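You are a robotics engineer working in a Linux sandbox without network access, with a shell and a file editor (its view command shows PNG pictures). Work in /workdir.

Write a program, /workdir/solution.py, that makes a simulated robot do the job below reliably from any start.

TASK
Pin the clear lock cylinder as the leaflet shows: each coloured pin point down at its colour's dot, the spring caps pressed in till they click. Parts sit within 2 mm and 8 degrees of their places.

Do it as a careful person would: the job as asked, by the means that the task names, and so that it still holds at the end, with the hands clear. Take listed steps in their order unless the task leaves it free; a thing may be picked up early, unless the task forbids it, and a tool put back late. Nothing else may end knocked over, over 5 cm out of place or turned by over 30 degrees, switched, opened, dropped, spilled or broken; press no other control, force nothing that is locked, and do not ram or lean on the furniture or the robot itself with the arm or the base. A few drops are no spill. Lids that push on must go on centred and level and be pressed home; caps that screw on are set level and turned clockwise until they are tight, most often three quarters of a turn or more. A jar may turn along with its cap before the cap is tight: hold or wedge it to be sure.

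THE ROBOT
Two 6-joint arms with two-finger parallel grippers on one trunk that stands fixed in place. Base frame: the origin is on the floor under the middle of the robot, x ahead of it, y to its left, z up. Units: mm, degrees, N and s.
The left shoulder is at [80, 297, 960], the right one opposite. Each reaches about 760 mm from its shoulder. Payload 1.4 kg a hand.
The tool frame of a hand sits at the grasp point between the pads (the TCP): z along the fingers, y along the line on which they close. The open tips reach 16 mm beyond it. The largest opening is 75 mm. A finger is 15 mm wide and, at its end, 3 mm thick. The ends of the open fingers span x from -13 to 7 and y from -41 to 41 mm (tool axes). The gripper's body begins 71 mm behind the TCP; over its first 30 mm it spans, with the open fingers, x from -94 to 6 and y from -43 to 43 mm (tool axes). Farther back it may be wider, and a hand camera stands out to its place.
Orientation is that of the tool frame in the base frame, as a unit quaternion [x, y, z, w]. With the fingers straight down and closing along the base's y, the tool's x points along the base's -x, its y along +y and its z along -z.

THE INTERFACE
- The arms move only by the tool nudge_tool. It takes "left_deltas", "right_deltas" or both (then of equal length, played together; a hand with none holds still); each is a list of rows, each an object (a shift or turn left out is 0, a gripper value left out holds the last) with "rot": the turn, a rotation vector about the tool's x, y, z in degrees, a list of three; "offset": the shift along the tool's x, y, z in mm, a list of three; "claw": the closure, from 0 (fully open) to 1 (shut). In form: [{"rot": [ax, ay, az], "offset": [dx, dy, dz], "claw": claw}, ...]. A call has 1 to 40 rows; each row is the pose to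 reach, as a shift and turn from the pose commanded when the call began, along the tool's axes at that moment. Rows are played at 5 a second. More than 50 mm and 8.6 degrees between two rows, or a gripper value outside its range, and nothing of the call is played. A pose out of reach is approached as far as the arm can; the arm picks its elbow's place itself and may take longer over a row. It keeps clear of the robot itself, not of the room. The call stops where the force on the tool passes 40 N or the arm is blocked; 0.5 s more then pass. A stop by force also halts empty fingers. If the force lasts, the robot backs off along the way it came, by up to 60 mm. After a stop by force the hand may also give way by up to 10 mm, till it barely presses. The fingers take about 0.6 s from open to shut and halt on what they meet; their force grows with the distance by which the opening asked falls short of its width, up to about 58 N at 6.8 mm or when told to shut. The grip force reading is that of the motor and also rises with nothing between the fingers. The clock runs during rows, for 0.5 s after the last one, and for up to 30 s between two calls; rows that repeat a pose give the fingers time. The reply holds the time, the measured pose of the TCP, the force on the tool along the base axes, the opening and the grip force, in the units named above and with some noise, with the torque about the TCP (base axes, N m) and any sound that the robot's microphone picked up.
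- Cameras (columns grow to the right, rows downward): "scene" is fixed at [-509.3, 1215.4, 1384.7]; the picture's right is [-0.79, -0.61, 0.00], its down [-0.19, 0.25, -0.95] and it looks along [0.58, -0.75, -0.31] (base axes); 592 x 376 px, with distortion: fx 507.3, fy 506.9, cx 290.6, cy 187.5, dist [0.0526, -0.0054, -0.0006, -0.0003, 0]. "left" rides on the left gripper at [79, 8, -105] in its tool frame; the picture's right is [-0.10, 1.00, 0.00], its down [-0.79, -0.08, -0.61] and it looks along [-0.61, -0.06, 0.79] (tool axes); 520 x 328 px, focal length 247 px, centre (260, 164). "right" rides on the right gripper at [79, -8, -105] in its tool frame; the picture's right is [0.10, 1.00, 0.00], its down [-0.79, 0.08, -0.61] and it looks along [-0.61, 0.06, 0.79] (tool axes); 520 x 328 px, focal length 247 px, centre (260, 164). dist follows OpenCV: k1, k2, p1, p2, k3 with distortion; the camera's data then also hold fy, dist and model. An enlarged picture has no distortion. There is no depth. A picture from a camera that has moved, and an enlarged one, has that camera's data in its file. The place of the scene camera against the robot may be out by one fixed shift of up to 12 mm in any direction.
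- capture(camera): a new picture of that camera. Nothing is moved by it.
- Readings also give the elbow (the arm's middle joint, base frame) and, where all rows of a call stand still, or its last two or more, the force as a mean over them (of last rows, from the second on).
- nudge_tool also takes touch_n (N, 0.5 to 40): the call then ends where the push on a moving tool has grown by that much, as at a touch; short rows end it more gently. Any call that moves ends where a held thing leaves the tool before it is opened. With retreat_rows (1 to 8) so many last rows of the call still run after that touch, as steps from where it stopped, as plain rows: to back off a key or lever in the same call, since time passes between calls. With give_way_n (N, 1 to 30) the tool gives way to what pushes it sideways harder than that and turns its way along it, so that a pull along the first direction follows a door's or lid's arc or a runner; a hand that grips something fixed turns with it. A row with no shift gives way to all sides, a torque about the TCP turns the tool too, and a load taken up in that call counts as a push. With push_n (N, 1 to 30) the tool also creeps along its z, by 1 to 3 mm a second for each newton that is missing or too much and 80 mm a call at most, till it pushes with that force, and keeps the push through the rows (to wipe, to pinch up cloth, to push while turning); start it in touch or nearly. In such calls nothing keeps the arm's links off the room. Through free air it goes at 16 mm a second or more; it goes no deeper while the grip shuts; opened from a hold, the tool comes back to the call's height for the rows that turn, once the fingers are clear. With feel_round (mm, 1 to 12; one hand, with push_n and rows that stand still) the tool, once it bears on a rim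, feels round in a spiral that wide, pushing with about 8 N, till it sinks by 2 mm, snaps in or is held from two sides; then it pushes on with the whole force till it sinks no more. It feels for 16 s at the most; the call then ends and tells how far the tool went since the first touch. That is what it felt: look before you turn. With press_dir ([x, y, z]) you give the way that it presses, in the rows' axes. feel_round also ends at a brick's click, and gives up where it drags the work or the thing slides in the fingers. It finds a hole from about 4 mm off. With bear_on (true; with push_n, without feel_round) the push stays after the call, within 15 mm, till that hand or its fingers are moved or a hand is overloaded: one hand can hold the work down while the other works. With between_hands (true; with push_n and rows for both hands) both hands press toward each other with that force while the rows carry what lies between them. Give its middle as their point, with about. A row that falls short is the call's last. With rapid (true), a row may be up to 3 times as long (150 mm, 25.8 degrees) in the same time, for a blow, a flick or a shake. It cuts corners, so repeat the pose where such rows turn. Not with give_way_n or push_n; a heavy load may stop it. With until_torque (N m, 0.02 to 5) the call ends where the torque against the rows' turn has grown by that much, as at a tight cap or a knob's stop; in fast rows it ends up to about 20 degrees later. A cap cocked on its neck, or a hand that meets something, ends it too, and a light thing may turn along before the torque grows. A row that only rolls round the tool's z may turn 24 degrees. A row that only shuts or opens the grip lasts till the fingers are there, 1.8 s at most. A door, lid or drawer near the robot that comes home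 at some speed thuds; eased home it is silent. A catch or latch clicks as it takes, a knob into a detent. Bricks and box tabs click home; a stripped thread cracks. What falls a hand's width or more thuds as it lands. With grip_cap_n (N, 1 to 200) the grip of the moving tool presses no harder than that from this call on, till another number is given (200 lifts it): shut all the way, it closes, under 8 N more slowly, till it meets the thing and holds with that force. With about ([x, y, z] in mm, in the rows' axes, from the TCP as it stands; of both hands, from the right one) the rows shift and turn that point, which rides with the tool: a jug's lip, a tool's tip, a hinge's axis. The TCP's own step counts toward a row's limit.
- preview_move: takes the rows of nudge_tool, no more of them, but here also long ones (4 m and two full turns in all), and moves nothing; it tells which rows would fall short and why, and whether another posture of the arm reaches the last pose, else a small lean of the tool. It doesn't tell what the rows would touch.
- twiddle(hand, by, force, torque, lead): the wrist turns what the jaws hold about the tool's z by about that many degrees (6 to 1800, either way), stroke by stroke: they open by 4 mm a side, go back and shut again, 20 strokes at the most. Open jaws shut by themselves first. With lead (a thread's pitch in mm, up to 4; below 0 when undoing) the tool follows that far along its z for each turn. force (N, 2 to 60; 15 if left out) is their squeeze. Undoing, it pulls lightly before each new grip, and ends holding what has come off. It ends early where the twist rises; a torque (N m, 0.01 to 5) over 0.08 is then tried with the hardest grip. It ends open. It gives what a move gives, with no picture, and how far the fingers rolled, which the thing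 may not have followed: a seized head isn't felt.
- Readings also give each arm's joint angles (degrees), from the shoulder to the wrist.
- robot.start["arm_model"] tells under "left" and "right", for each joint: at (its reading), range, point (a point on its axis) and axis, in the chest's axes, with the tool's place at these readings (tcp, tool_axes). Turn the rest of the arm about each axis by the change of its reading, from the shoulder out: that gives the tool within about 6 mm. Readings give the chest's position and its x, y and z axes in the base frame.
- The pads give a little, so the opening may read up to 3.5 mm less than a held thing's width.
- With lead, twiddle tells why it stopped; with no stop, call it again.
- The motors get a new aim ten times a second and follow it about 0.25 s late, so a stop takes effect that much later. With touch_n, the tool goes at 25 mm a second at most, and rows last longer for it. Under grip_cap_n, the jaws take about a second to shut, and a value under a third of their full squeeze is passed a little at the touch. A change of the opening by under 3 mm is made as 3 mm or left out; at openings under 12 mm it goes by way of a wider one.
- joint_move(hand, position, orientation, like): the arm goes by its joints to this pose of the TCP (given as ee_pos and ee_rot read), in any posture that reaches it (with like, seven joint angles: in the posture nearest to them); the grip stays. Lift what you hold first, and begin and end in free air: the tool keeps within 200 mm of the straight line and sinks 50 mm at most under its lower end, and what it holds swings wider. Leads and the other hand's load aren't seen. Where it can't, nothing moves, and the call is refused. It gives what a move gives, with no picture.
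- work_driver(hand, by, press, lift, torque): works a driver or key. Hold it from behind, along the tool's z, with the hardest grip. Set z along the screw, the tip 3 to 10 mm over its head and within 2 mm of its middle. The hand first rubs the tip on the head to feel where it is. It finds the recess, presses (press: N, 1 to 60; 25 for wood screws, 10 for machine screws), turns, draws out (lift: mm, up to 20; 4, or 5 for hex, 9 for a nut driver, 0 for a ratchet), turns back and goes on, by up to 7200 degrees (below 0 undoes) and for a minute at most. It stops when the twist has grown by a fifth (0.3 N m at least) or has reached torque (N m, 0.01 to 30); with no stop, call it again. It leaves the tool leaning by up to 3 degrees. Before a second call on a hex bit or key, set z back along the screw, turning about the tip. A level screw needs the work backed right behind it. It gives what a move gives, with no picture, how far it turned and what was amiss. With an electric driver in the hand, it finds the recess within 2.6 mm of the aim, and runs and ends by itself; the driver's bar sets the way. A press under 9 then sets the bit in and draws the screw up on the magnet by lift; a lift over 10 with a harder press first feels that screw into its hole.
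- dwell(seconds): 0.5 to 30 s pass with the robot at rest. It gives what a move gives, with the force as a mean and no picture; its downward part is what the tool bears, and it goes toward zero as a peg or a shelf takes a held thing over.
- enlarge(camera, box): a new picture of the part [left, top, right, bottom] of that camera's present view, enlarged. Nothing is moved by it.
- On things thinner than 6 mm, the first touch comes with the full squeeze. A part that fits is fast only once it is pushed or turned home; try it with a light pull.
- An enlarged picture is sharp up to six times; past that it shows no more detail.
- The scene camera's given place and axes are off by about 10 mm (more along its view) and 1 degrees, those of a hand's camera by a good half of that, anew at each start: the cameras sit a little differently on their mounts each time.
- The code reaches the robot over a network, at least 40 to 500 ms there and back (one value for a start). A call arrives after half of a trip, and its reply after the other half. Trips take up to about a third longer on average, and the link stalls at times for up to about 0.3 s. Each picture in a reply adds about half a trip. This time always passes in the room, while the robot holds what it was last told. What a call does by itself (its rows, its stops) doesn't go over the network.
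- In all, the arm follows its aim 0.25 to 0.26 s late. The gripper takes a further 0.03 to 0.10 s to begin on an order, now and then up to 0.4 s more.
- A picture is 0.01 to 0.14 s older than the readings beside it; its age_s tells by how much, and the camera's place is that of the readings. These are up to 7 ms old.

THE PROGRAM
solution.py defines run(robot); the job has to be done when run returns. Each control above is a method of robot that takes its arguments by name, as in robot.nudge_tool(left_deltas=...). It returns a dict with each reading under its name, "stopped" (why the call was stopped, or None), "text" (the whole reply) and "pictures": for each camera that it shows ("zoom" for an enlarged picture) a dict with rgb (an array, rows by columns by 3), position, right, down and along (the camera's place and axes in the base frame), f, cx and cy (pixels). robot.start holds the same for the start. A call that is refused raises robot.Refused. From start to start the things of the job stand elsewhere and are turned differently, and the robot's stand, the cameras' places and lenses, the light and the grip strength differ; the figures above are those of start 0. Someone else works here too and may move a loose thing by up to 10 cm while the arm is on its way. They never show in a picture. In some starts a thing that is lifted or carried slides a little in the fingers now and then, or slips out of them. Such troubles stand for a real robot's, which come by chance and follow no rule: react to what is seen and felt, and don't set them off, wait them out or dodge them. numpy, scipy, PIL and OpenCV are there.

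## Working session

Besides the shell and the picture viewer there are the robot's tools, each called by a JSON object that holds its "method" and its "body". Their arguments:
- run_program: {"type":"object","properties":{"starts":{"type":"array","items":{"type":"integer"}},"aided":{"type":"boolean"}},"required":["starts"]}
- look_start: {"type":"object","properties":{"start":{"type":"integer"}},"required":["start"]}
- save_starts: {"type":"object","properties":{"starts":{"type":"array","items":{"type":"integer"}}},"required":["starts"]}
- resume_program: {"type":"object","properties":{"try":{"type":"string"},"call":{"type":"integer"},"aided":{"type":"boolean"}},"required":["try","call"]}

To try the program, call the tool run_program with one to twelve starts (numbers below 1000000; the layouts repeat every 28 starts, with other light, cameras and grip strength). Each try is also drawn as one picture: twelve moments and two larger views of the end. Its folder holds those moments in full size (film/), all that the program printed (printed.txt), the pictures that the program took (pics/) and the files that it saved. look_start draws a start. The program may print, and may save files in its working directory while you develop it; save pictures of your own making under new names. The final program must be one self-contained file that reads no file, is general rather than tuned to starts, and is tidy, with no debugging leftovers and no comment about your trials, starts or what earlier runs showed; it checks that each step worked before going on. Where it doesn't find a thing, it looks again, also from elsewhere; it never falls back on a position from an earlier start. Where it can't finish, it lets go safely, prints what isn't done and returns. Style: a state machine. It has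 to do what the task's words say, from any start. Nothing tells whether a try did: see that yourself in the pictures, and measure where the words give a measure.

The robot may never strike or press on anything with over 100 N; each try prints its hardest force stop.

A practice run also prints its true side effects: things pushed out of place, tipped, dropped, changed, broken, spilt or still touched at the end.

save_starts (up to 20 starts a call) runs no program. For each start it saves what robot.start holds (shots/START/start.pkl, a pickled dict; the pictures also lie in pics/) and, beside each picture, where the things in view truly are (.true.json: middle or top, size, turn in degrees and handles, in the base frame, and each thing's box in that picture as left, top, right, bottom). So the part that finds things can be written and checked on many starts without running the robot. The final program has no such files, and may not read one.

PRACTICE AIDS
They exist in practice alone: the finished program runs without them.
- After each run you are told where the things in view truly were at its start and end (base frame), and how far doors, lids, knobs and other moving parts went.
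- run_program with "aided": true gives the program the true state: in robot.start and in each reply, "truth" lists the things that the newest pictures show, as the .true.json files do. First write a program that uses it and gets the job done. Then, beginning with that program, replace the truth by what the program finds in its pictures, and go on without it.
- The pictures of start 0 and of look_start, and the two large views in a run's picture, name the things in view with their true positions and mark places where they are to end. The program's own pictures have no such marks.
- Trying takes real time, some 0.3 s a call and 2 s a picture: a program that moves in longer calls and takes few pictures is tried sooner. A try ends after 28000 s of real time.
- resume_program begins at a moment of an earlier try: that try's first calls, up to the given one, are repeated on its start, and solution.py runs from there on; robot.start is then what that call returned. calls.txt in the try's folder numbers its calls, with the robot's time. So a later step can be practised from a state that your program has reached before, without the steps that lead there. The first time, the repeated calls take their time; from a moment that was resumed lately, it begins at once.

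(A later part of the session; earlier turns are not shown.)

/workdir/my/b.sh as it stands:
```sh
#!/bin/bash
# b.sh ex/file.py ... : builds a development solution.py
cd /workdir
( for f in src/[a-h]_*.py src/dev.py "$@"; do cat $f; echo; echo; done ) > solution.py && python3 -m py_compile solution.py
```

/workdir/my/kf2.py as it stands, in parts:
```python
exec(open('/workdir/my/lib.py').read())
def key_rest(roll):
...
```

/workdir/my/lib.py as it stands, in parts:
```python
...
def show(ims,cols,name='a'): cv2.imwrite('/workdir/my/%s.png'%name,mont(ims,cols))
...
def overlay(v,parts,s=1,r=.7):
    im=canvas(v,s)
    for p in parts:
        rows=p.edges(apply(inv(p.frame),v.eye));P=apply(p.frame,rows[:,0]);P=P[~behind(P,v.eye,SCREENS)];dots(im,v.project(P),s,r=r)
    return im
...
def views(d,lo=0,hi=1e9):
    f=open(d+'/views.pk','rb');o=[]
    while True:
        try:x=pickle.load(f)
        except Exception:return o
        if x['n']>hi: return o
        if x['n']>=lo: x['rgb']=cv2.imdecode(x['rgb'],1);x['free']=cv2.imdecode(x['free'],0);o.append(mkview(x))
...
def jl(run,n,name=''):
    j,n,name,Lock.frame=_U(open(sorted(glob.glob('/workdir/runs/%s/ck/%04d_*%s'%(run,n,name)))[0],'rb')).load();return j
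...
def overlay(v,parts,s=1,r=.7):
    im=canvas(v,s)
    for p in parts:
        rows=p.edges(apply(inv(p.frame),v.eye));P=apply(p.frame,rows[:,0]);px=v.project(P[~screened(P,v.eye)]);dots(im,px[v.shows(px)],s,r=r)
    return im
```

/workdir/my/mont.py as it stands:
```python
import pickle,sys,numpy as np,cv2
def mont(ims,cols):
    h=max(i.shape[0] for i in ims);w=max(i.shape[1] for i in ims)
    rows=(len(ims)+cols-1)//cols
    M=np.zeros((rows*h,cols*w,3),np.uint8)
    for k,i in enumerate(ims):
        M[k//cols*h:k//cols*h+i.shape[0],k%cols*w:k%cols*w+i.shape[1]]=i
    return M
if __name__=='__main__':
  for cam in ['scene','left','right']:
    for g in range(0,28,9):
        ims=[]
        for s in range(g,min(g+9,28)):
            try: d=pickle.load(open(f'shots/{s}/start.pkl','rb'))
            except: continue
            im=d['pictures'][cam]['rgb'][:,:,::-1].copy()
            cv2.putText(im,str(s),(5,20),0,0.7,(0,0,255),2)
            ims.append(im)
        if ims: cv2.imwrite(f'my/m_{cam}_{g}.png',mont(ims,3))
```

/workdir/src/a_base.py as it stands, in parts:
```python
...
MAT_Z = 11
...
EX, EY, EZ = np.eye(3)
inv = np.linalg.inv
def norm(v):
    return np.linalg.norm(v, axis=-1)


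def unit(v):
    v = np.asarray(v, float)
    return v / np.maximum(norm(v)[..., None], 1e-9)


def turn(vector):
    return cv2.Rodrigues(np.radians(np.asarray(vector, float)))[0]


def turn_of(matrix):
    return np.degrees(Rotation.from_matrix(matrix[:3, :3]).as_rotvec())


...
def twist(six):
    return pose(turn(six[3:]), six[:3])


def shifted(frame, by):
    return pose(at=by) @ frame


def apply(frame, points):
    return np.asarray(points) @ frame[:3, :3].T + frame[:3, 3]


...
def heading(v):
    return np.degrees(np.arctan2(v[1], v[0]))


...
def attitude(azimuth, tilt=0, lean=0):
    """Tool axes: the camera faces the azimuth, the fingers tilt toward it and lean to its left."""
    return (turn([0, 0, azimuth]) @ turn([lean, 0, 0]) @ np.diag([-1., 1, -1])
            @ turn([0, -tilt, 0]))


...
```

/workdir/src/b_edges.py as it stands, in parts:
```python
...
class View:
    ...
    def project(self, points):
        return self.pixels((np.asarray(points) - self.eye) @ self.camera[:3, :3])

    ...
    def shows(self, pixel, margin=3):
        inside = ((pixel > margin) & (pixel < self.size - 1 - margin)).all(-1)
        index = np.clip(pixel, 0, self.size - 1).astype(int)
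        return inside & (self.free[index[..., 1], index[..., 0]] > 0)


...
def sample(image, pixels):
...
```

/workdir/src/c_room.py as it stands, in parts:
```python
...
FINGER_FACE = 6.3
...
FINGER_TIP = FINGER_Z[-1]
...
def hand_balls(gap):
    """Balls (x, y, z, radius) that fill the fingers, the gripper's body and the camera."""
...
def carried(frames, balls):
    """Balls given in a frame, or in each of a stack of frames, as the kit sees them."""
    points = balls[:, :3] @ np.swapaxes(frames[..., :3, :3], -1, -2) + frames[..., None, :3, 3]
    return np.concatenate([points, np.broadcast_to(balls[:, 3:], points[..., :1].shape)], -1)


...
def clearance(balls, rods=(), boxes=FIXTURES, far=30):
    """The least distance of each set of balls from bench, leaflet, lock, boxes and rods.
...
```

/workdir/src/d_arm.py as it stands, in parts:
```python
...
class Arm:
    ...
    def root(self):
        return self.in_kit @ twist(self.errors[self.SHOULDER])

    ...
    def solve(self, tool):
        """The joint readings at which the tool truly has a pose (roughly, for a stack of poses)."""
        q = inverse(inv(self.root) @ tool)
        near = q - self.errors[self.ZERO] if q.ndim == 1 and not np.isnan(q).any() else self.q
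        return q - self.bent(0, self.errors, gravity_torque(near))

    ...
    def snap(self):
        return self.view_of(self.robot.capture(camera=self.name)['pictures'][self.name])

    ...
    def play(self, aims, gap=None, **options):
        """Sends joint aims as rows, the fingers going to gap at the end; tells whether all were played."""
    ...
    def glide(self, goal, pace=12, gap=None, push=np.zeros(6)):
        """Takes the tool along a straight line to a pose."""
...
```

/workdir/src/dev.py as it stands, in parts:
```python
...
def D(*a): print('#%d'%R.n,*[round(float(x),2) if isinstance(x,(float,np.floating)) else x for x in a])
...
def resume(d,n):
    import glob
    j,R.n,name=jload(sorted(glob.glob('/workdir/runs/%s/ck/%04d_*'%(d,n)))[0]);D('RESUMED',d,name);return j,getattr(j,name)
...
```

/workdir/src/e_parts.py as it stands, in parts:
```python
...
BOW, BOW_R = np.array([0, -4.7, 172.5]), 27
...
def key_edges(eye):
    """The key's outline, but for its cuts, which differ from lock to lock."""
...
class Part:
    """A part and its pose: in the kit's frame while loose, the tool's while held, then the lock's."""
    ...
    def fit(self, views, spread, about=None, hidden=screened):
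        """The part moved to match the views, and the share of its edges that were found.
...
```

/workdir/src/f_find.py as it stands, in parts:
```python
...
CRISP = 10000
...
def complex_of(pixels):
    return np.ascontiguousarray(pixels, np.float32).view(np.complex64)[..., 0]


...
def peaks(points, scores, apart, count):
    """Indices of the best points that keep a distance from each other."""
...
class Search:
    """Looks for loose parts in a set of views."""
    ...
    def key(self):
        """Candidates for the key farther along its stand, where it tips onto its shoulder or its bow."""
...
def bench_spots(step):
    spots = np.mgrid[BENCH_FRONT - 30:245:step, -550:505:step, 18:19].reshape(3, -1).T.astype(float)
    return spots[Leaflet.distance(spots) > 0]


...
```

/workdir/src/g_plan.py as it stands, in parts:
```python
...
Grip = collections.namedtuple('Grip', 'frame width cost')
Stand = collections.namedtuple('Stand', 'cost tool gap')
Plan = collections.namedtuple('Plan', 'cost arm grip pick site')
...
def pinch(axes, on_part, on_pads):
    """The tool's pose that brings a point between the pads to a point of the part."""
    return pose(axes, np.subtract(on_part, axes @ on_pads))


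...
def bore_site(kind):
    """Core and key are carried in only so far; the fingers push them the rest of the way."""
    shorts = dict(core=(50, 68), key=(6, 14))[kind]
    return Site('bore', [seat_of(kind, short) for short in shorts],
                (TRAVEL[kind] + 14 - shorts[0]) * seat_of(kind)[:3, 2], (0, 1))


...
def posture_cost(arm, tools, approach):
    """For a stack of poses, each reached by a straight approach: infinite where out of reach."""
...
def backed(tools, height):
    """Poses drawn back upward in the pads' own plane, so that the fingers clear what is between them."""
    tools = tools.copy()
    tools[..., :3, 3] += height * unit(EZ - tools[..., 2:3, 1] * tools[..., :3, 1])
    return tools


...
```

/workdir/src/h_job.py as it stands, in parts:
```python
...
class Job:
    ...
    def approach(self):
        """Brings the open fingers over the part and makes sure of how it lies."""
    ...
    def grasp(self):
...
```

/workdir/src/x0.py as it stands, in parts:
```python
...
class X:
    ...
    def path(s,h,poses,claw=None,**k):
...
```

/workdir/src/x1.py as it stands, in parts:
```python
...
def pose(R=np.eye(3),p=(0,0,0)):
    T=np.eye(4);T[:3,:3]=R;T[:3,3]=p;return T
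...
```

View /workdir/my/a.png

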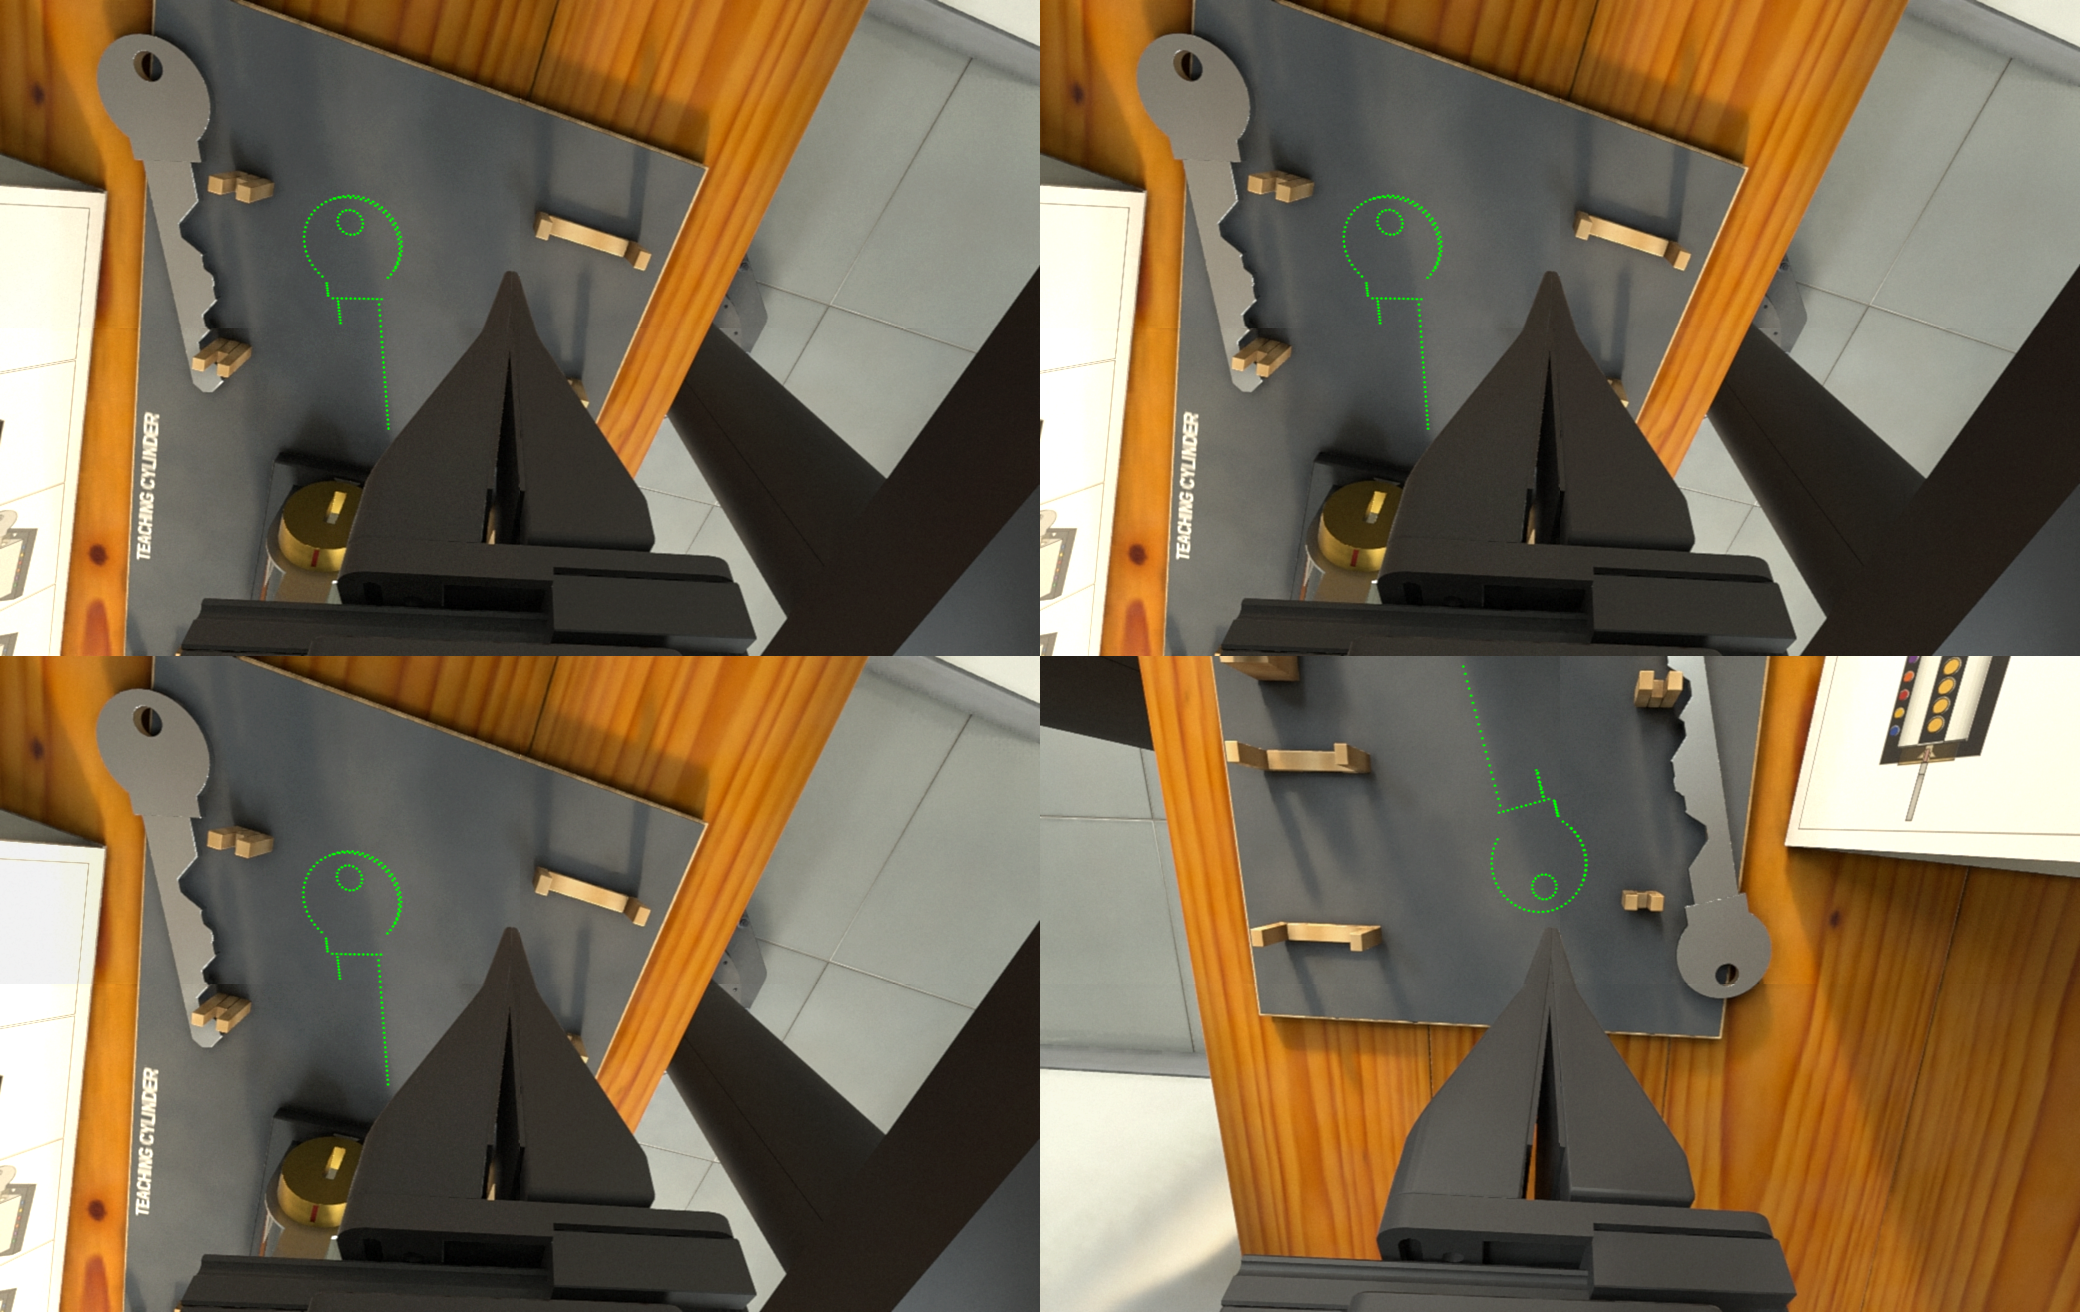

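```bash
cd /workdir; export OMP_NUM_THREADS=1 OPENBLAS_NUM_THREADS=1; cat my/ed.py; cat > my/ks.py <<'E'
def key_likeness(views, grains, rows, frames):
    """For each of a stack of poses, how well the views match these points and tangents of the key."""
    points, tangents = (rows[:, k] @ np.swapaxes(frames[..., :3, :3], -1, -2) for k in (0, 1))
    points += frames[..., None, :3, 3]
    total, count = 0, len(rows)
    for view, field in zip(views, grains):
        at = view.project(points)
        along, seen = complex_of(unit(view.project(points + tangents) - at)), view.shows(at)
        total = total + ((complex_of(sample(field, at)) * along.conj()**2).real * seen).sum(-1)
        count = count + seen.sum(-1)
    return total / count / CRISP

def fallen_key(self, spots):
    def best(rows, grains, frames, moves):
        tried = frames[:, None] @ np.array([twist(move) for move in moves])
        scores = np.array([key_likeness(self.views, grains, rows, some) for some in tried]) if len(moves)>100 else key_likeness(self.views, grains, rows, tried)
        return tried[np.arange(len(tried)), scores.argmax(1)], scores.max(1)

    def climbed(rows, frames, spread):
        for width in .7**np.arange(7):
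            steps = self.rng.normal(size=(150, 6)) * spread * width * (np.arange(150) > 0)[:, None]
            frames, scores = best(rows, self.coarse if width > .4 else self.fine, frames, steps)
        return frames, scores

    rows = (key_edges(1000 * EX)[:, :2] - (BOW, 0 * BOW)) * (0, 1, 1)
    bow = rows[np.isclose(norm(rows[:, 0]), BOW_R)][:46:2]
    frames = np.array([pose(turn(-90 * EY), spot) for spot in spots])
    t=time.time()
    frames, scores = best(bow, [cv2.GaussianBlur(f,(0,0),3) for f in self.fine], frames, [(up, 0, 0, 0, *slope) for up,slope in [(-2,(0,0))]+[(12,s) for s in ((0,0),(0,35),(0,-35),(35,0),(-35,0))]])
    print(time.time()-t)
    k=peaks(frames[:, :3, 3], scores, 8, 20);print(scores[k])
    frames, scores = climbed(bow, frames[k], (5, 2, 2, 20, 12, 12));print(scores,time.time()-t)
    frames, scores = best(rows, self.coarse, frames, [(0, 0, 0, *turn_of(turn(a * EX) @ turn(flip * EZ))) for a in range(0, 360, 2) for flip in (0, 180)]);print(scores)
    frames, scores = climbed(rows, frames, (3, 1, 1, 1.5, 4, 8));print(scores,time.time()-t)
    keys = [Part('key', frames[k] @ pose(at=-BOW)) for k in np.argsort(-scores)[:4]]
    for spread in ([2, 1, 1, 1, 2, 3], [1, 1, 1, 1, 1, 1]):
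        keys, shares = zip(*[key.fit(self.views, np.diag(spread)**2) for key in keys])
    return list(zip(shares,keys))
E
cat > my/kf3.py <<'E'
exec(open('/workdir/my/lib.py').read())
exec(open('/workdir/my/ks.py').read())
j=jl('051_start2025',448,'choose')
V=[v for v in views('/workdir/runs/051_start2025',315,331) if v.size[0]>1000]
print([(v.n,v.arm) for v in V])
S=Search(V);sp=bench_spots(6);sp=sp[norm(sp[:,:2]-(82,-180))<136]
res=fallen_key(S,sp)
for s,p in res: print(s,p.middle,p.axis,p.frame[:3,0])
s,p=max(res,key=lambda e:e[0]);print(repr(p.frame.round(4).tolist()))
show([overlay(v,[p]) for v in V[:2]],2)
E
python3 my/kf3.py
```

```text
def ed(f,*pairs):
    f='/workdir/src/'+f if '/' not in f else f
    s=open(f).read()
    for a,b in zip(pairs[::2],pairs[1::2]):
        if isinstance(a,tuple):
            i=s.index(a[0]);j=len(s) if a[1] is None else s.index(a[1],i);s=s[:i]+b+s[j:]
        else:
            assert s.count(a)==1,(f,s.count(a),a)
            s=s.replace(a,b)
    open(f,'w').write(s)
[(318, 'right'), (325, 'right'), (330, 'right')]
0.08140897750854492
[0.16 0.11 0.09 0.08 0.07 0.06 0.06 0.06 0.06 0.06 0.06 0.06 0.06 0.05 0.05 0.05 0.05 0.05 0.05 0.05]
[0.41 0.45 0.39 0.22 0.42 0.33 0.14 0.18 0.16 0.2  0.43 0.11 0.16 0.17 0.34 0.3  0.17 0.3  0.27 0.39] 0.2739403247833252
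[0.26 0.31 0.31 0.09 0.33 0.21 0.07 0.12 0.1  0.09 0.33 0.05 0.06 0.08 0.2  0.24 0.06 0.28 0.22 0.32]
[0.49 0.49 0.49 0.14 0.42 0.27 0.08 0.15 0.15 0.12 0.41 0.07 0.09 0.11 0.28 0.33 0.1  0.34 0.28 0.41] 1.7584340572357178
0.8190868495352387 [ 109.56 -175.22   13.9 ] [ 0.26 -0.97  0.  ] [-0.01 -0.    1.  ]
0.8209544365688973 [ 109.57 -175.22   13.9 ] [ 0.26 -0.97  0.  ] [-0.01 -0.    1.  ]
0.8188858310962018 [ 109.56 -175.22   13.91] [ 0.26 -0.97  0.  ] [-0.01 -0.    1.  ]
0.7657889063194693 [168.46 -37.45 -30.92] [-0.49 -0.32  0.81] [ 0.86 -0.    0.52]
[[-0.0108, -0.9657, 0.2595, 83.6857], [-0.0018, -0.2595, -0.9658, -78.8869], [0.9999, -0.0109, 0.0011, 13.7932], [0.0, 0.0, 0.0, 1.0]]
```

View /workdir/my/a.png

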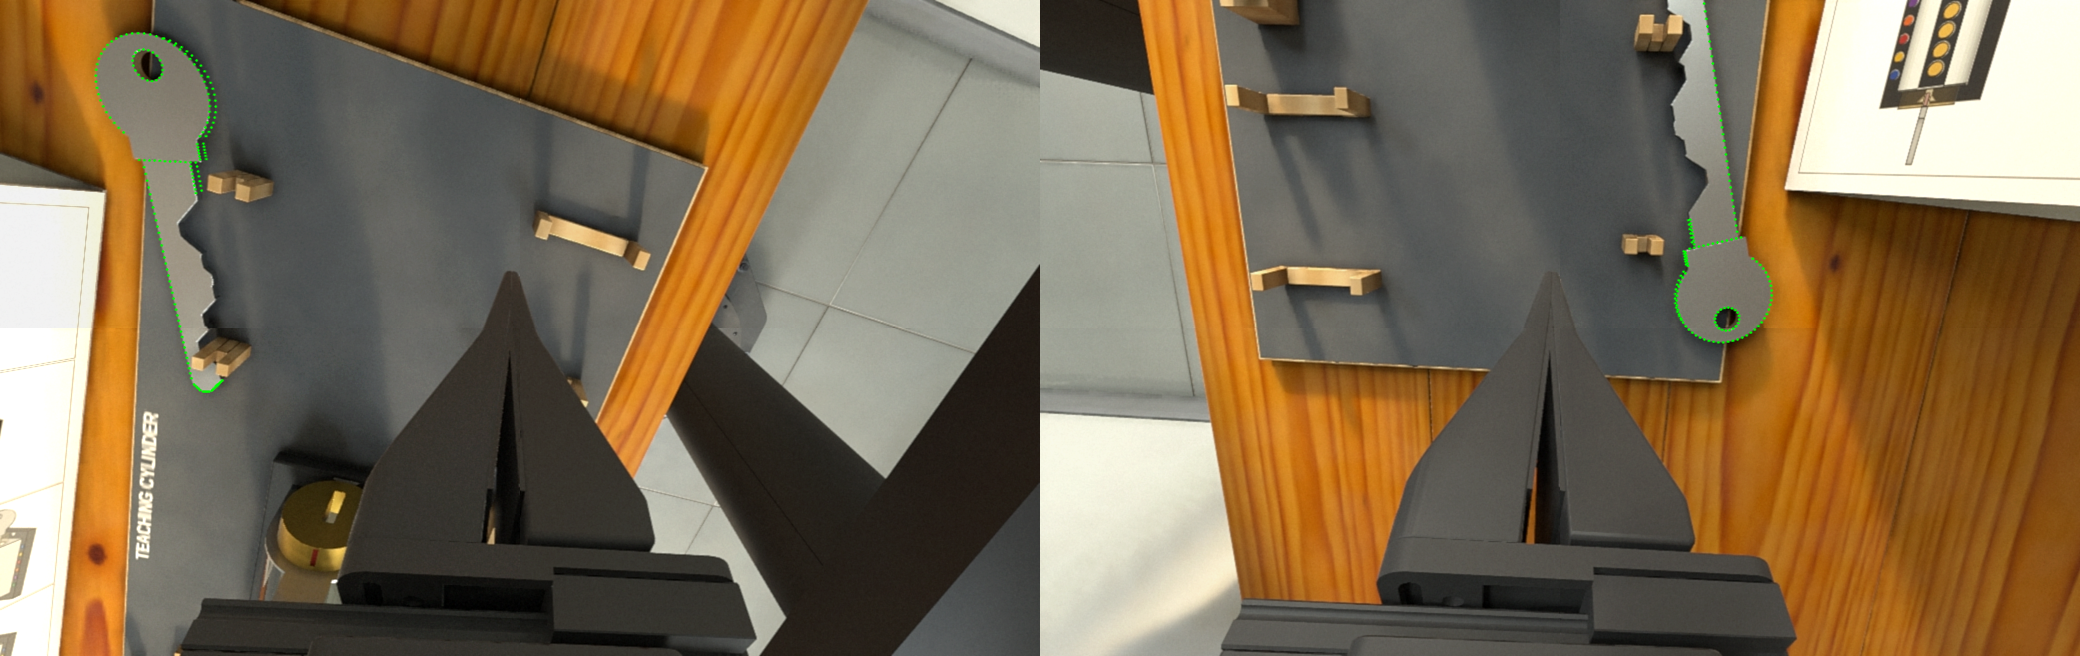

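```bash
cd /workdir; cat > ex/dangle.py <<'E'
@dev
def run(robot):
    j,s=resume('051_start2025',302)
    arm=j.arms[1]
    f=np.array([[-0.0108, -0.9657, 0.2595, 83.6857], [-0.0018, -0.2595, -0.9658, -78.8869], [0.9999, -0.0109, 0.0011, 13.7932], [0.0, 0.0, 0.0, 1.0]])
    f[:3,:3]=Rotation.from_matrix(f[:3,:3]).as_matrix()
    part=Part('key',f);j.loose.append(part)
    shoulder=np.array([0,12.3,140]);d=unit(shoulder-BOW);end=BOW-BOW_R*d;mid=(shoulder+end)/2
    az=heading(f[:3,:3]@d)-90
    axes=attitude(az,15)
    tool=pinch(axes,apply(f,mid)*(1,1,0)+(0,0,MAT_Z+.3)+4.5*turn(az*EZ)@-EX,(FINGER_FACE,0,FINGER_TIP))
    grip=Grip(inv(f)@tool,norm(shoulder-end),0);D(grip,apply(inv(grip.frame),mid),arm.solve(tool))
    j.part=part;j.plan=Plan(0,arm,grip,Stand(0,tool,75),bore_site('key'))
    j.approach();j.grasp()
    def look(tag):
        v=arm.snap();cv2.imwrite('p_%03d_%s.jpg'%(R.n,tag),v.rgb[::-1,::-1,::-1]);D(tag,arm.gap,arm.reply['right_grasp_force'],[(t['centre'],t.get('turn')) for t in R.truth or [] if 'giant' in t['name']])
    look('lifted')
    arm.glide(shifted(arm.tool(),(-60,0,60)),8)
    look('high')
    for force in (15,10,7,5,4,3,2,1):
        arm.grip(0,force);arm.play([arm.aim]*5);look('f%d'%force)
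E
my/b.sh ex/dangle.py
```

```text
(no output)
```

{"method": "resume_program", "body": {"try": "051_start2025", "call": 302, "aided": true}}

```text
start 2025: the program ran to its end; ended at 584 s after 0 calls; force stops 0; side effects: none; picture: runs/053_start2025/film.png
truly, at the start (base frame, mm): cylinder core middle [395.0, -204.0, 780.0], turned -90.0 degrees; giant key middle [582.0, -181.0, 780.0], turned -90.0 degrees; green key pin middle [411.0, 199.0, 763.0], turned 64.0 degrees; driver pin middle [533.0, 346.0, 750.0], turned 56.0 degrees; purple key pin middle [476.0, 163.0, 768.0], turned 41.0 degrees; driver pin middle [498.0, 250.0, 761.0], turned -150.0 degrees; orange key pin middle [472.0, 352.0, 754.0], turned -44.0 degrees; driver pin middle [506.0, 193.0, 761.0], turned 167.0 degrees; red key pin middle [380.0, 387.0, 750.0], turned 137.0 degrees; driver pin middle [563.0, 318.0, 761.0], turned 37.0 degrees; yellow key pin middle [341.0, 260.0, 762.0], turned -176.0 degrees; driver pin middle [583.0, 240.0, 761.0], turned -90.0 degrees; blue key pin middle [468.0, 222.0, 766.0], turned 74.0 degrees; driver pin middle [623.0, 204.0, 761.0], turned 177.0 degrees; spring cap middle [330.0, 122.0, 754.0], turned -178.0 degrees; spring cap middle [343.0, 93.0, 757.0], turned 139.0 degrees
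truly, at the end (base frame, mm): giant key middle [614.0, -174.0, 754.0], turned -75.0 degrees; driver pin middle [533.0, 346.0, 750.0], turned 56.0 degrees; driver pin middle [498.0, 250.0, 761.0], turned -150.0 degrees; orange key pin middle [472.0, 352.0, 754.0], turned -44.0 degrees; red key pin middle [380.0, 387.0, 750.0], turned 137.0 degrees; driver pin middle [563.0, 318.0, 761.0], turned 37.0 degrees; driver pin middle [583.0, 240.0, 761.0], turned -90.0 degrees; driver pin middle [623.0, 204.0, 761.0], turned 177.0 degrees; teaching cylinder board middle [490.0, 20.0, 760.0], turned -90.0 degrees; cylinder housing middle [495.0, 40.0, 810.0], turned -90.0 degrees; cylinder leaflet middle [774.0, 21.0, 873.0], turned -94.0 degrees
CRASH  {arm.name} hand cannot reach')
<run_path>.Trouble: the right hand cannot reach
```

```bash
cd /workdir; cat runs/053_start2025/out.txt | cut -c1-250; export OMP_NUM_THREADS=1; cat > my/kf4.py <<'E'
exec(open('/workdir/my/lib.py').read())
j=jl('051_start2025',448,'choose')
arm=j.arms[1];print(arm.root[:3,3],j.arms[0].root[:3,3])
f=np.array([[-0.0108, -0.9657, 0.2595, 83.6857], [-0.0018, -0.2595, -0.9658, -78.8869], [0.9999, -0.0109, 0.0011, 13.7932], [0.0, 0.0, 0.0, 1.0]])
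shoulder=np.array([0,12.3,140]);d=unit(shoulder-BOW);end=BOW-BOW_R*d;mid=(shoulder+end)/2
az=heading(f[:3,:3]@d)-90
for t in range(0,55,5):
    tool=pinch(attitude(az,t),apply(f,mid)*(1,1,0)+(0,0,MAT_Z+.3)+4.5*turn(az*EZ)@-EX,(FINGER_FACE,0,FINGER_TIP))
    print(t,arm.solve(tool),arm.solve(backed(tool,45)),posture_cost(arm,tool[None],45*EZ),clearance(carried(tool,hand_balls(75))))
E
python3 my/kf4.py
```

```text
#302 RESUMED 051_start2025 survey
#302 Grip(frame=array([[ -0.25,   0.01,  -0.97,  13.92],
       [  0.86,   0.46,  -0.22,  -0.46],
       [  0.45,  -0.89,  -0.12, 169.35],
       [  0.  ,   0.  ,   0.  ,   1.  ]]), width=np.float64(63.67764987018661), cost=0) [ 1.25  0.   14.05] [  6.35    nan    nan    nan   8.66 -35.32]
#302 == approach t=0
Traceback (most recent call last):
  File "solution.py", line 2656, in run
    try: main(R)
         ~~~~^^^
  File "solution.py", line 2781, in run
    j.approach();j.grasp()
    ~~~~~~~~~~^^
  File "solution.py", line 2716, in g
    D('==',name,'t=%.0f'%R.t);r=f(self)
                                ~^^^^^^
  File "solution.py", line 2299, in approach
    self.go(arm, arm.solve(backed(pick.tool, site_of(part).approach[2])), pick.gap)
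    ~~~~~~~^^^^^^^^^^^^^^^^^^^^^^^^^^^^^^^^^^^^^^^^^^^^^^^^^^^^^^^^^^^^^^^^^^^^^^^^
  File "solution.py", line 2092, in go
    raise Trouble(f'the {arm.name} hand cannot reach')
<run_path>.Trouble: the right hand cannot reach
calls 302 real 0 cpu 0
[-420.54 -302.44  215.8 ] [-457.84  296.14  221.26]
0 [  8.84    nan    nan    nan  -0.31 -33.4 ] [  8.82    nan    nan    nan  -0.31 -33.42] [inf] -35.33252361866447
5 [  7.95    nan    nan    nan   2.5  -34.17] [  7.94    nan    nan    nan   2.5  -34.18] [inf] -26.946660657837796
10 [  7.02    nan    nan    nan   5.43 -34.78] [  7.      nan    nan    nan   5.43 -34.8 ] [inf] -18.45410940644771
15 [  6.02    nan    nan    nan   8.47 -35.23] [  6.01    nan    nan    nan   8.47 -35.25] [inf] -9.919503307459932
20 [  4.98  69.85  41.8   47.05  11.7  -35.5 ] [  4.97  68.26  34.7   55.75  11.7  -35.52] [2.98] -2.0299880729755078
25 [  3.9   63.59  55.1   36.08  14.95 -35.58] [  3.89  60.53  50.62  43.62  14.96 -35.59] [0.59] -2.1669605521184585
30 [  2.78  59.22  65.01  26.6   18.29 -35.43] [  2.77  55.45  61.56  33.82  18.3  -35.44] [0.72] -1.5502754526845308
35 [  1.63  55.96  73.2   17.7   21.69 -35.03] [  1.62  51.65  70.42  24.8   21.69 -35.03] [0.88] -2.028566585993119
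40 [  0.46  53.56  80.24   9.04  25.13 -34.34] [  0.45  48.74  78.01  16.08  25.13 -34.34] [1.07] -1.6751688298677152
45 [ -0.72  51.91  86.39   0.39  28.58 -33.31] [ -0.72  46.59  84.67   7.41  28.58 -33.32] [1.28] -2.0839705797941592
50 [ -1.88  50.98  91.78  -8.41  32.   -31.91] [ -1.89  45.16  90.59  -1.41  32.   -31.91] [1.52] -1.1447354855538094
```

```bash
cd /workdir; sed -i 's/attitude(az,15)/attitude(az,22)/; s/Stand(0,tool,75)/Stand(0,tool,70)/' ex/dangle.py; my/b.sh ex/dangle.py
```

```text
(no output)
```

{"method": "resume_program", "body": {"try": "051_start2025", "call": 302, "aided": true}}

```text
start 2025: the program ran to its end; ended at 607 s after 15 calls; force stops 0; side effects: none; picture: runs/054_start2025/film.png
truly, at the start (base frame, mm): cylinder core middle [395.0, -204.0, 780.0], turned -90.0 degrees; giant key middle [582.0, -181.0, 780.0], turned -90.0 degrees; green key pin middle [411.0, 199.0, 763.0], turned 64.0 degrees; driver pin middle [533.0, 346.0, 750.0], turned 56.0 degrees; purple key pin middle [476.0, 163.0, 768.0], turned 41.0 degrees; driver pin middle [498.0, 250.0, 761.0], turned -150.0 degrees; orange key pin middle [472.0, 352.0, 754.0], turned -44.0 degrees; driver pin middle [506.0, 193.0, 761.0], turned 167.0 degrees; red key pin middle [380.0, 387.0, 750.0], turned 137.0 degrees; driver pin middle [563.0, 318.0, 761.0], turned 37.0 degrees; yellow key pin middle [341.0, 260.0, 762.0], turned -176.0 degrees; driver pin middle [583.0, 240.0, 761.0], turned -90.0 degrees; blue key pin middle [468.0, 222.0, 766.0], turned 74.0 degrees; driver pin middle [623.0, 204.0, 761.0], turned 177.0 degrees; spring cap middle [330.0, 122.0, 754.0], turned -178.0 degrees; spring cap middle [343.0, 93.0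, 757.0], turned 139.0 degrees
truly, at the end (base frame, mm): giant key middle [611.0, -166.0, 754.0], turned -78.0 degrees; driver pin middle [533.0, 346.0, 750.0], turned 56.0 degrees; driver pin middle [498.0, 250.0, 761.0], turned -150.0 degrees; orange key pin middle [472.0, 352.0, 754.0], turned -44.0 degrees; red key pin middle [380.0, 387.0, 750.0], turned 137.0 degrees; driver pin middle [563.0, 318.0, 761.0], turned 37.0 degrees; driver pin middle [583.0, 240.0, 761.0], turned -90.0 degrees; driver pin middle [623.0, 204.0, 761.0], turned 177.0 degrees; cylinder leaflet middle [774.0, 21.0, 873.0], turned -94.0 degrees; teaching cylinder board middle [490.0, 20.0, 760.0], turned -90.0 degrees; cylinder housing middle [495.0, 40.0, 810.0], turned -90.0 degrees
CRASH fingers missed the {part.kind}')
<run_path>.Trouble: the fingers missed the key
```

```bash
cd /workdir; cat runs/054_start2025/out.txt | cut -c1-250; ls runs/054_start2025
```

```text
#302 RESUMED 051_start2025 survey
#302 Grip(frame=array([[ -0.37,   0.01,  -0.93,  14.07],
       [  0.83,   0.46,  -0.32,   1.35],
       [  0.43,  -0.89,  -0.17, 170.3 ],
       [  0.  ,   0.  ,   0.  ,   1.  ]]), width=np.float64(63.67764987018661), cost=0) [ 1.12 -0.   14.68] [  4.88  67.02  47.67  42.37  12.97 -35.65]
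#302 == approach t=0
#303     grip pad [  75.4 -245.5   92.2] F [1.4, -0.7, -1.5] gap 69.6
#307   loc right OK 0.47 [-2.1  0.5 -0.2] lock [-0.1 -0.2  0.1]
#307   fit 0.8 (0.80 1) key(110.2,-174.4,13.3 [ 11.9 -89.2  11.8]) d [ 0.7  0.8 -0.6] [ 0.1 -0.1 -0.9]
#307 == grasp t=588
#308     glide pad [ 128.9 -240.    49.5] miss [ 1.8 -0.   2.6 -0.1  0.   0. ] F [-5.1, -0.5, 0.5] gap 69.6
#308     trim pad [ 128.9 -240.    49.5] miss [ 1.8 -0.   2.6 -0.1  0.   0. ] F [-5.1, -0.5, 0.5] gap 69.6
#309     glide pad [ 134.9 -238.9   20.7] miss [-4.4 -0.9 -4.7 -0.2  1.1 -0.1] F [0.9, -0.9, 5.4] gap 69.5
#315     trim pad [ 134.  -239.3   20.3] miss [-3.5 -0.6 -4.2 -0.2  1.6 -0. ] F [3.4, 0.6, 4.9] gap 69.5
#316     grip pad [ 130.2 -237.5   20.5] F [-2.2, 0.0, 3.6] gap 0.0
#317     grip pad [ 135.  -240.2   21.1] F [-7.3, -0.4, 1.3] gap 70.2
Traceback (most recent call last):
  File "solution.py", line 2656, in run
    try: main(R)
         ~~~~^^^
  File "solution.py", line 2781, in run
    j.approach();j.grasp()
                 ~~~~~~~^^
  File "solution.py", line 2716, in g
    D('==',name,'t=%.0f'%R.t);r=f(self)
                                ~^^^^^^
  File "solution.py", line 2333, in grasp
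    raise Trouble(f'the fingers missed the {part.kind}')
<run_path>.Trouble: the fingers missed the key
calls 317 real 32 cpu 1
calls.txt
ck
d_307_pre_key.jpg
film
film.png
log.pk
out.txt
pics
printed.txt
solution.py
views.pk
```

```bash
cd /workdir; sed -i 's/np.array(\[0,12.3,140\])/np.array([0,-21.7,140])/; s/+4.5\*turn/+2*turn/; s/Stand(0,tool,70)/Stand(0,tool,73)/' ex/dangle.py; my/b.sh ex/dangle.py
```

```text
(no output)
```

{"method": "resume_program", "body": {"try": "051_start2025", "call": 302, "aided": true}}

```text
start 2025: the program ran to its end; ended at 635 s after 39 calls; force stops 0; side effects: cyl key is still touched; picture: runs/055_start2025/film.png
truly, at the start (base frame, mm): cylinder core middle [395.0, -204.0, 780.0], turned -90.0 degrees; giant key middle [582.0, -181.0, 780.0], turned -90.0 degrees; green key pin middle [411.0, 199.0, 763.0], turned 64.0 degrees; driver pin middle [533.0, 346.0, 750.0], turned 56.0 degrees; purple key pin middle [476.0, 163.0, 768.0], turned 41.0 degrees; driver pin middle [498.0, 250.0, 761.0], turned -150.0 degrees; orange key pin middle [472.0, 352.0, 754.0], turned -44.0 degrees; driver pin middle [506.0, 193.0, 761.0], turned 167.0 degrees; red key pin middle [380.0, 387.0, 750.0], turned 137.0 degrees; driver pin middle [563.0, 318.0, 761.0], turned 37.0 degrees; yellow key pin middle [341.0, 260.0, 762.0], turned -176.0 degrees; driver pin middle [583.0, 240.0, 761.0], turned -90.0 degrees; blue key pin middle [468.0, 222.0, 766.0], turned 74.0 degrees; driver pin middle [623.0, 204.0, 761.0], turned 177.0 degrees; spring cap middle [330.0, 122.0, 754.0], turned -178.0 degrees; spring cap middle [343.0, 93.0, 757.0], turned 139.0 degrees
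truly, at the end (base frame, mm): giant key middle [577.0, -177.0, 836.0], turned -94.0 degrees; driver pin middle [533.0, 346.0, 750.0], turned 56.0 degrees; driver pin middle [498.0, 250.0, 761.0], turned -150.0 degrees; orange key pin middle [472.0, 352.0, 754.0], turned -44.0 degrees; red key pin middle [380.0, 387.0, 750.0], turned 137.0 degrees; driver pin middle [563.0, 318.0, 761.0], turned 37.0 degrees; driver pin middle [583.0, 240.0, 761.0], turned -90.0 degrees; driver pin middle [623.0, 204.0, 761.0], turned 177.0 degrees; cylinder housing middle [495.0, 40.0, 810.0], turned -90.0 degrees; teaching cylinder board middle [490.0, 20.0, 760.0], turned -90.0 degrees; cylinder leaflet middle [774.0, 21.0, 873.0], turned -94.0 degrees
```

```bash
cd /workdir; cat runs/055_start2025/out.txt | cut -c1-250; ls runs/055_start2025
```

```text
#302 RESUMED 051_start2025 survey
#302 Grip(frame=array([[ -0.37,  -0.  ,  -0.93,  14.  ],
       [  0.83,  -0.46,  -0.32,  -5.35],
       [ -0.43,  -0.89,   0.17, 167.32],
       [  0.  ,   0.  ,   0.  ,   1.  ]]), width=np.float64(63.67764987018661), cost=0) [ 3.42  0.   13.7 ] [ 7.43 66.82 48.33 38.75 -7.75 18.72]
#302 == approach t=0
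#310   loc right OK 0.53 [-1.9 -0.  -1.8] lock [ 0.3 -0.2  0.1]
#310   fit 0.84 (0.84 1) key(110.9,-175.2,12.7 [ 12.4 -89.4  11.9]) d [ 1.4  0.  -1.2] [ 0.4 -0.4 -0.6]
#310 == grasp t=590
#311     glide pad [ 136.5 -238.5   48.9] miss [ 1.9 -1.4  2.2 -0.1 -0.4 -0.1] F [0.3, 0.0, 0.7] gap 74.6
#311     trim pad [ 136.5 -238.5   48.9] miss [ 1.9 -1.4  2.2 -0.1 -0.4 -0.1] F [0.3, 0.0, 0.7] gap 74.6
#312     glide pad [ 137.5 -239.9   15. ] miss [ 0.9  0.1  0.2  0.  -0.3 -0.1] F [-0.8, 1.0, 5.6] gap 74.6
#312     trim pad [ 137.5 -239.9   15. ] miss [ 0.9  0.1  0.2  0.  -0.3 -0.1] F [-0.8, 1.0, 5.6] gap 74.6
#313     grip pad [ 138.  -240.7   13.8] F [-3.3, 0.3, 1.7] gap 61.8
#314     glide tip [ 86.6 -78.5  63.8] [ 12.3 -90.6  11.8] F [-1.4, -1.2, -1.6] gap 61.8
#315 lifted 61.8 52.6 [([612.0, -174.0, 804.0], None)]
#316     glide tip [ 28.4 -80.4 126.2] [ 12.  -90.7  11.3] F [3.4, 0.3, 0.0] gap 61.8
#317 high 61.8 52.7 [([557.0, -175.0, 865.0], None)]
#318     grip tip [ 26.8 -80.1 125.5] [ 11.9 -90.5  11.5] F [1.6, 0.8, -0.9] gap 62.1
#320 f15 62.1 17.7 [([555.0, -175.0, 865.0], None)]
#321     grip tip [ 26.8 -79.8 126. ] [ 12.  -90.5  11.5] F [3.3, 0.5, -1.3] gap 62.4
#323 f10 62.4 11.4 [([555.0, -174.0, 865.0], None)]
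#324     grip tip [ 26.2 -79.8 125.4] [ 12.  -90.4  11.5] F [4.2, 0.6, -0.3] gap 62.6
#326 f7 62.6 6.7 [([554.0, -174.0, 864.0], None)]
#327     grip tip [ 26.  -79.6 125.5] [ 12.  -90.4  11.5] F [2.8, -0.4, -0.9] gap 62.6
#329 f5 62.6 7.1 [([554.0, -174.0, 865.0], None)]
#330     grip tip [ 25.9 -79.5 125.7] [ 12.  -90.4  11.5] F [3.8, -0.3, -0.3] gap 62.6
#332 f4 62.6 6.7 [([554.0, -174.0, 865.0], None)]
#333     grip tip [ 25.8 -79.4 125.9] [ 12.  -90.4  11.5] F [2.0, -0.4, 0.0] gap 62.6
#335 f3 62.6 5.7 [([554.0, -174.0, 865.0], None)]
#336     grip tip [ 25.4 -79.  125.8] [ 12.1 -90.4  11.6] F [-1.7, 0.1, -1.1] gap 62.9
#338 f2 62.7 3.6 [([577.0, -177.0, 836.0], None)]
#339     grip tip [ 25.5 -79.2 126.2] [ 12.  -90.4  11.5] F [1.2, -0.2, -1.2] gap 62.7
#341 f1 62.7 3.9 [([577.0, -177.0, 836.0], None)]
calls 341 real 44 cpu 1
calls.txt
ck
d_310_pre_key.jpg
film
film.png
log.pk
out.txt
p_315_lifted.jpg
p_317_high.jpg
p_320_f15.jpg
p_323_f10.jpg
p_326_f7.jpg
p_329_f5.jpg
p_332_f4.jpg
p_335_f3.jpg
p_338_f2.jpg
p_341_f1.jpg
pics
printed.txt
solution.py
views.pk
```

```bash
cd /workdir; python3 - <<'E'
import glob,cv2,sys
sys.path.insert(0,'my')
from mont import mont
cv2.imwrite('my/a.png',mont([cv2.imread(f) for f in sorted(glob.glob('runs/055_start2025/p_*'))[-4:]]+[cv2.resize(cv2.imread(f),(520,328)) for f in sorted(glob.glob('runs/055_start2025/film/*'))[-2:]],3))
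E
```

```text
(no output)
```

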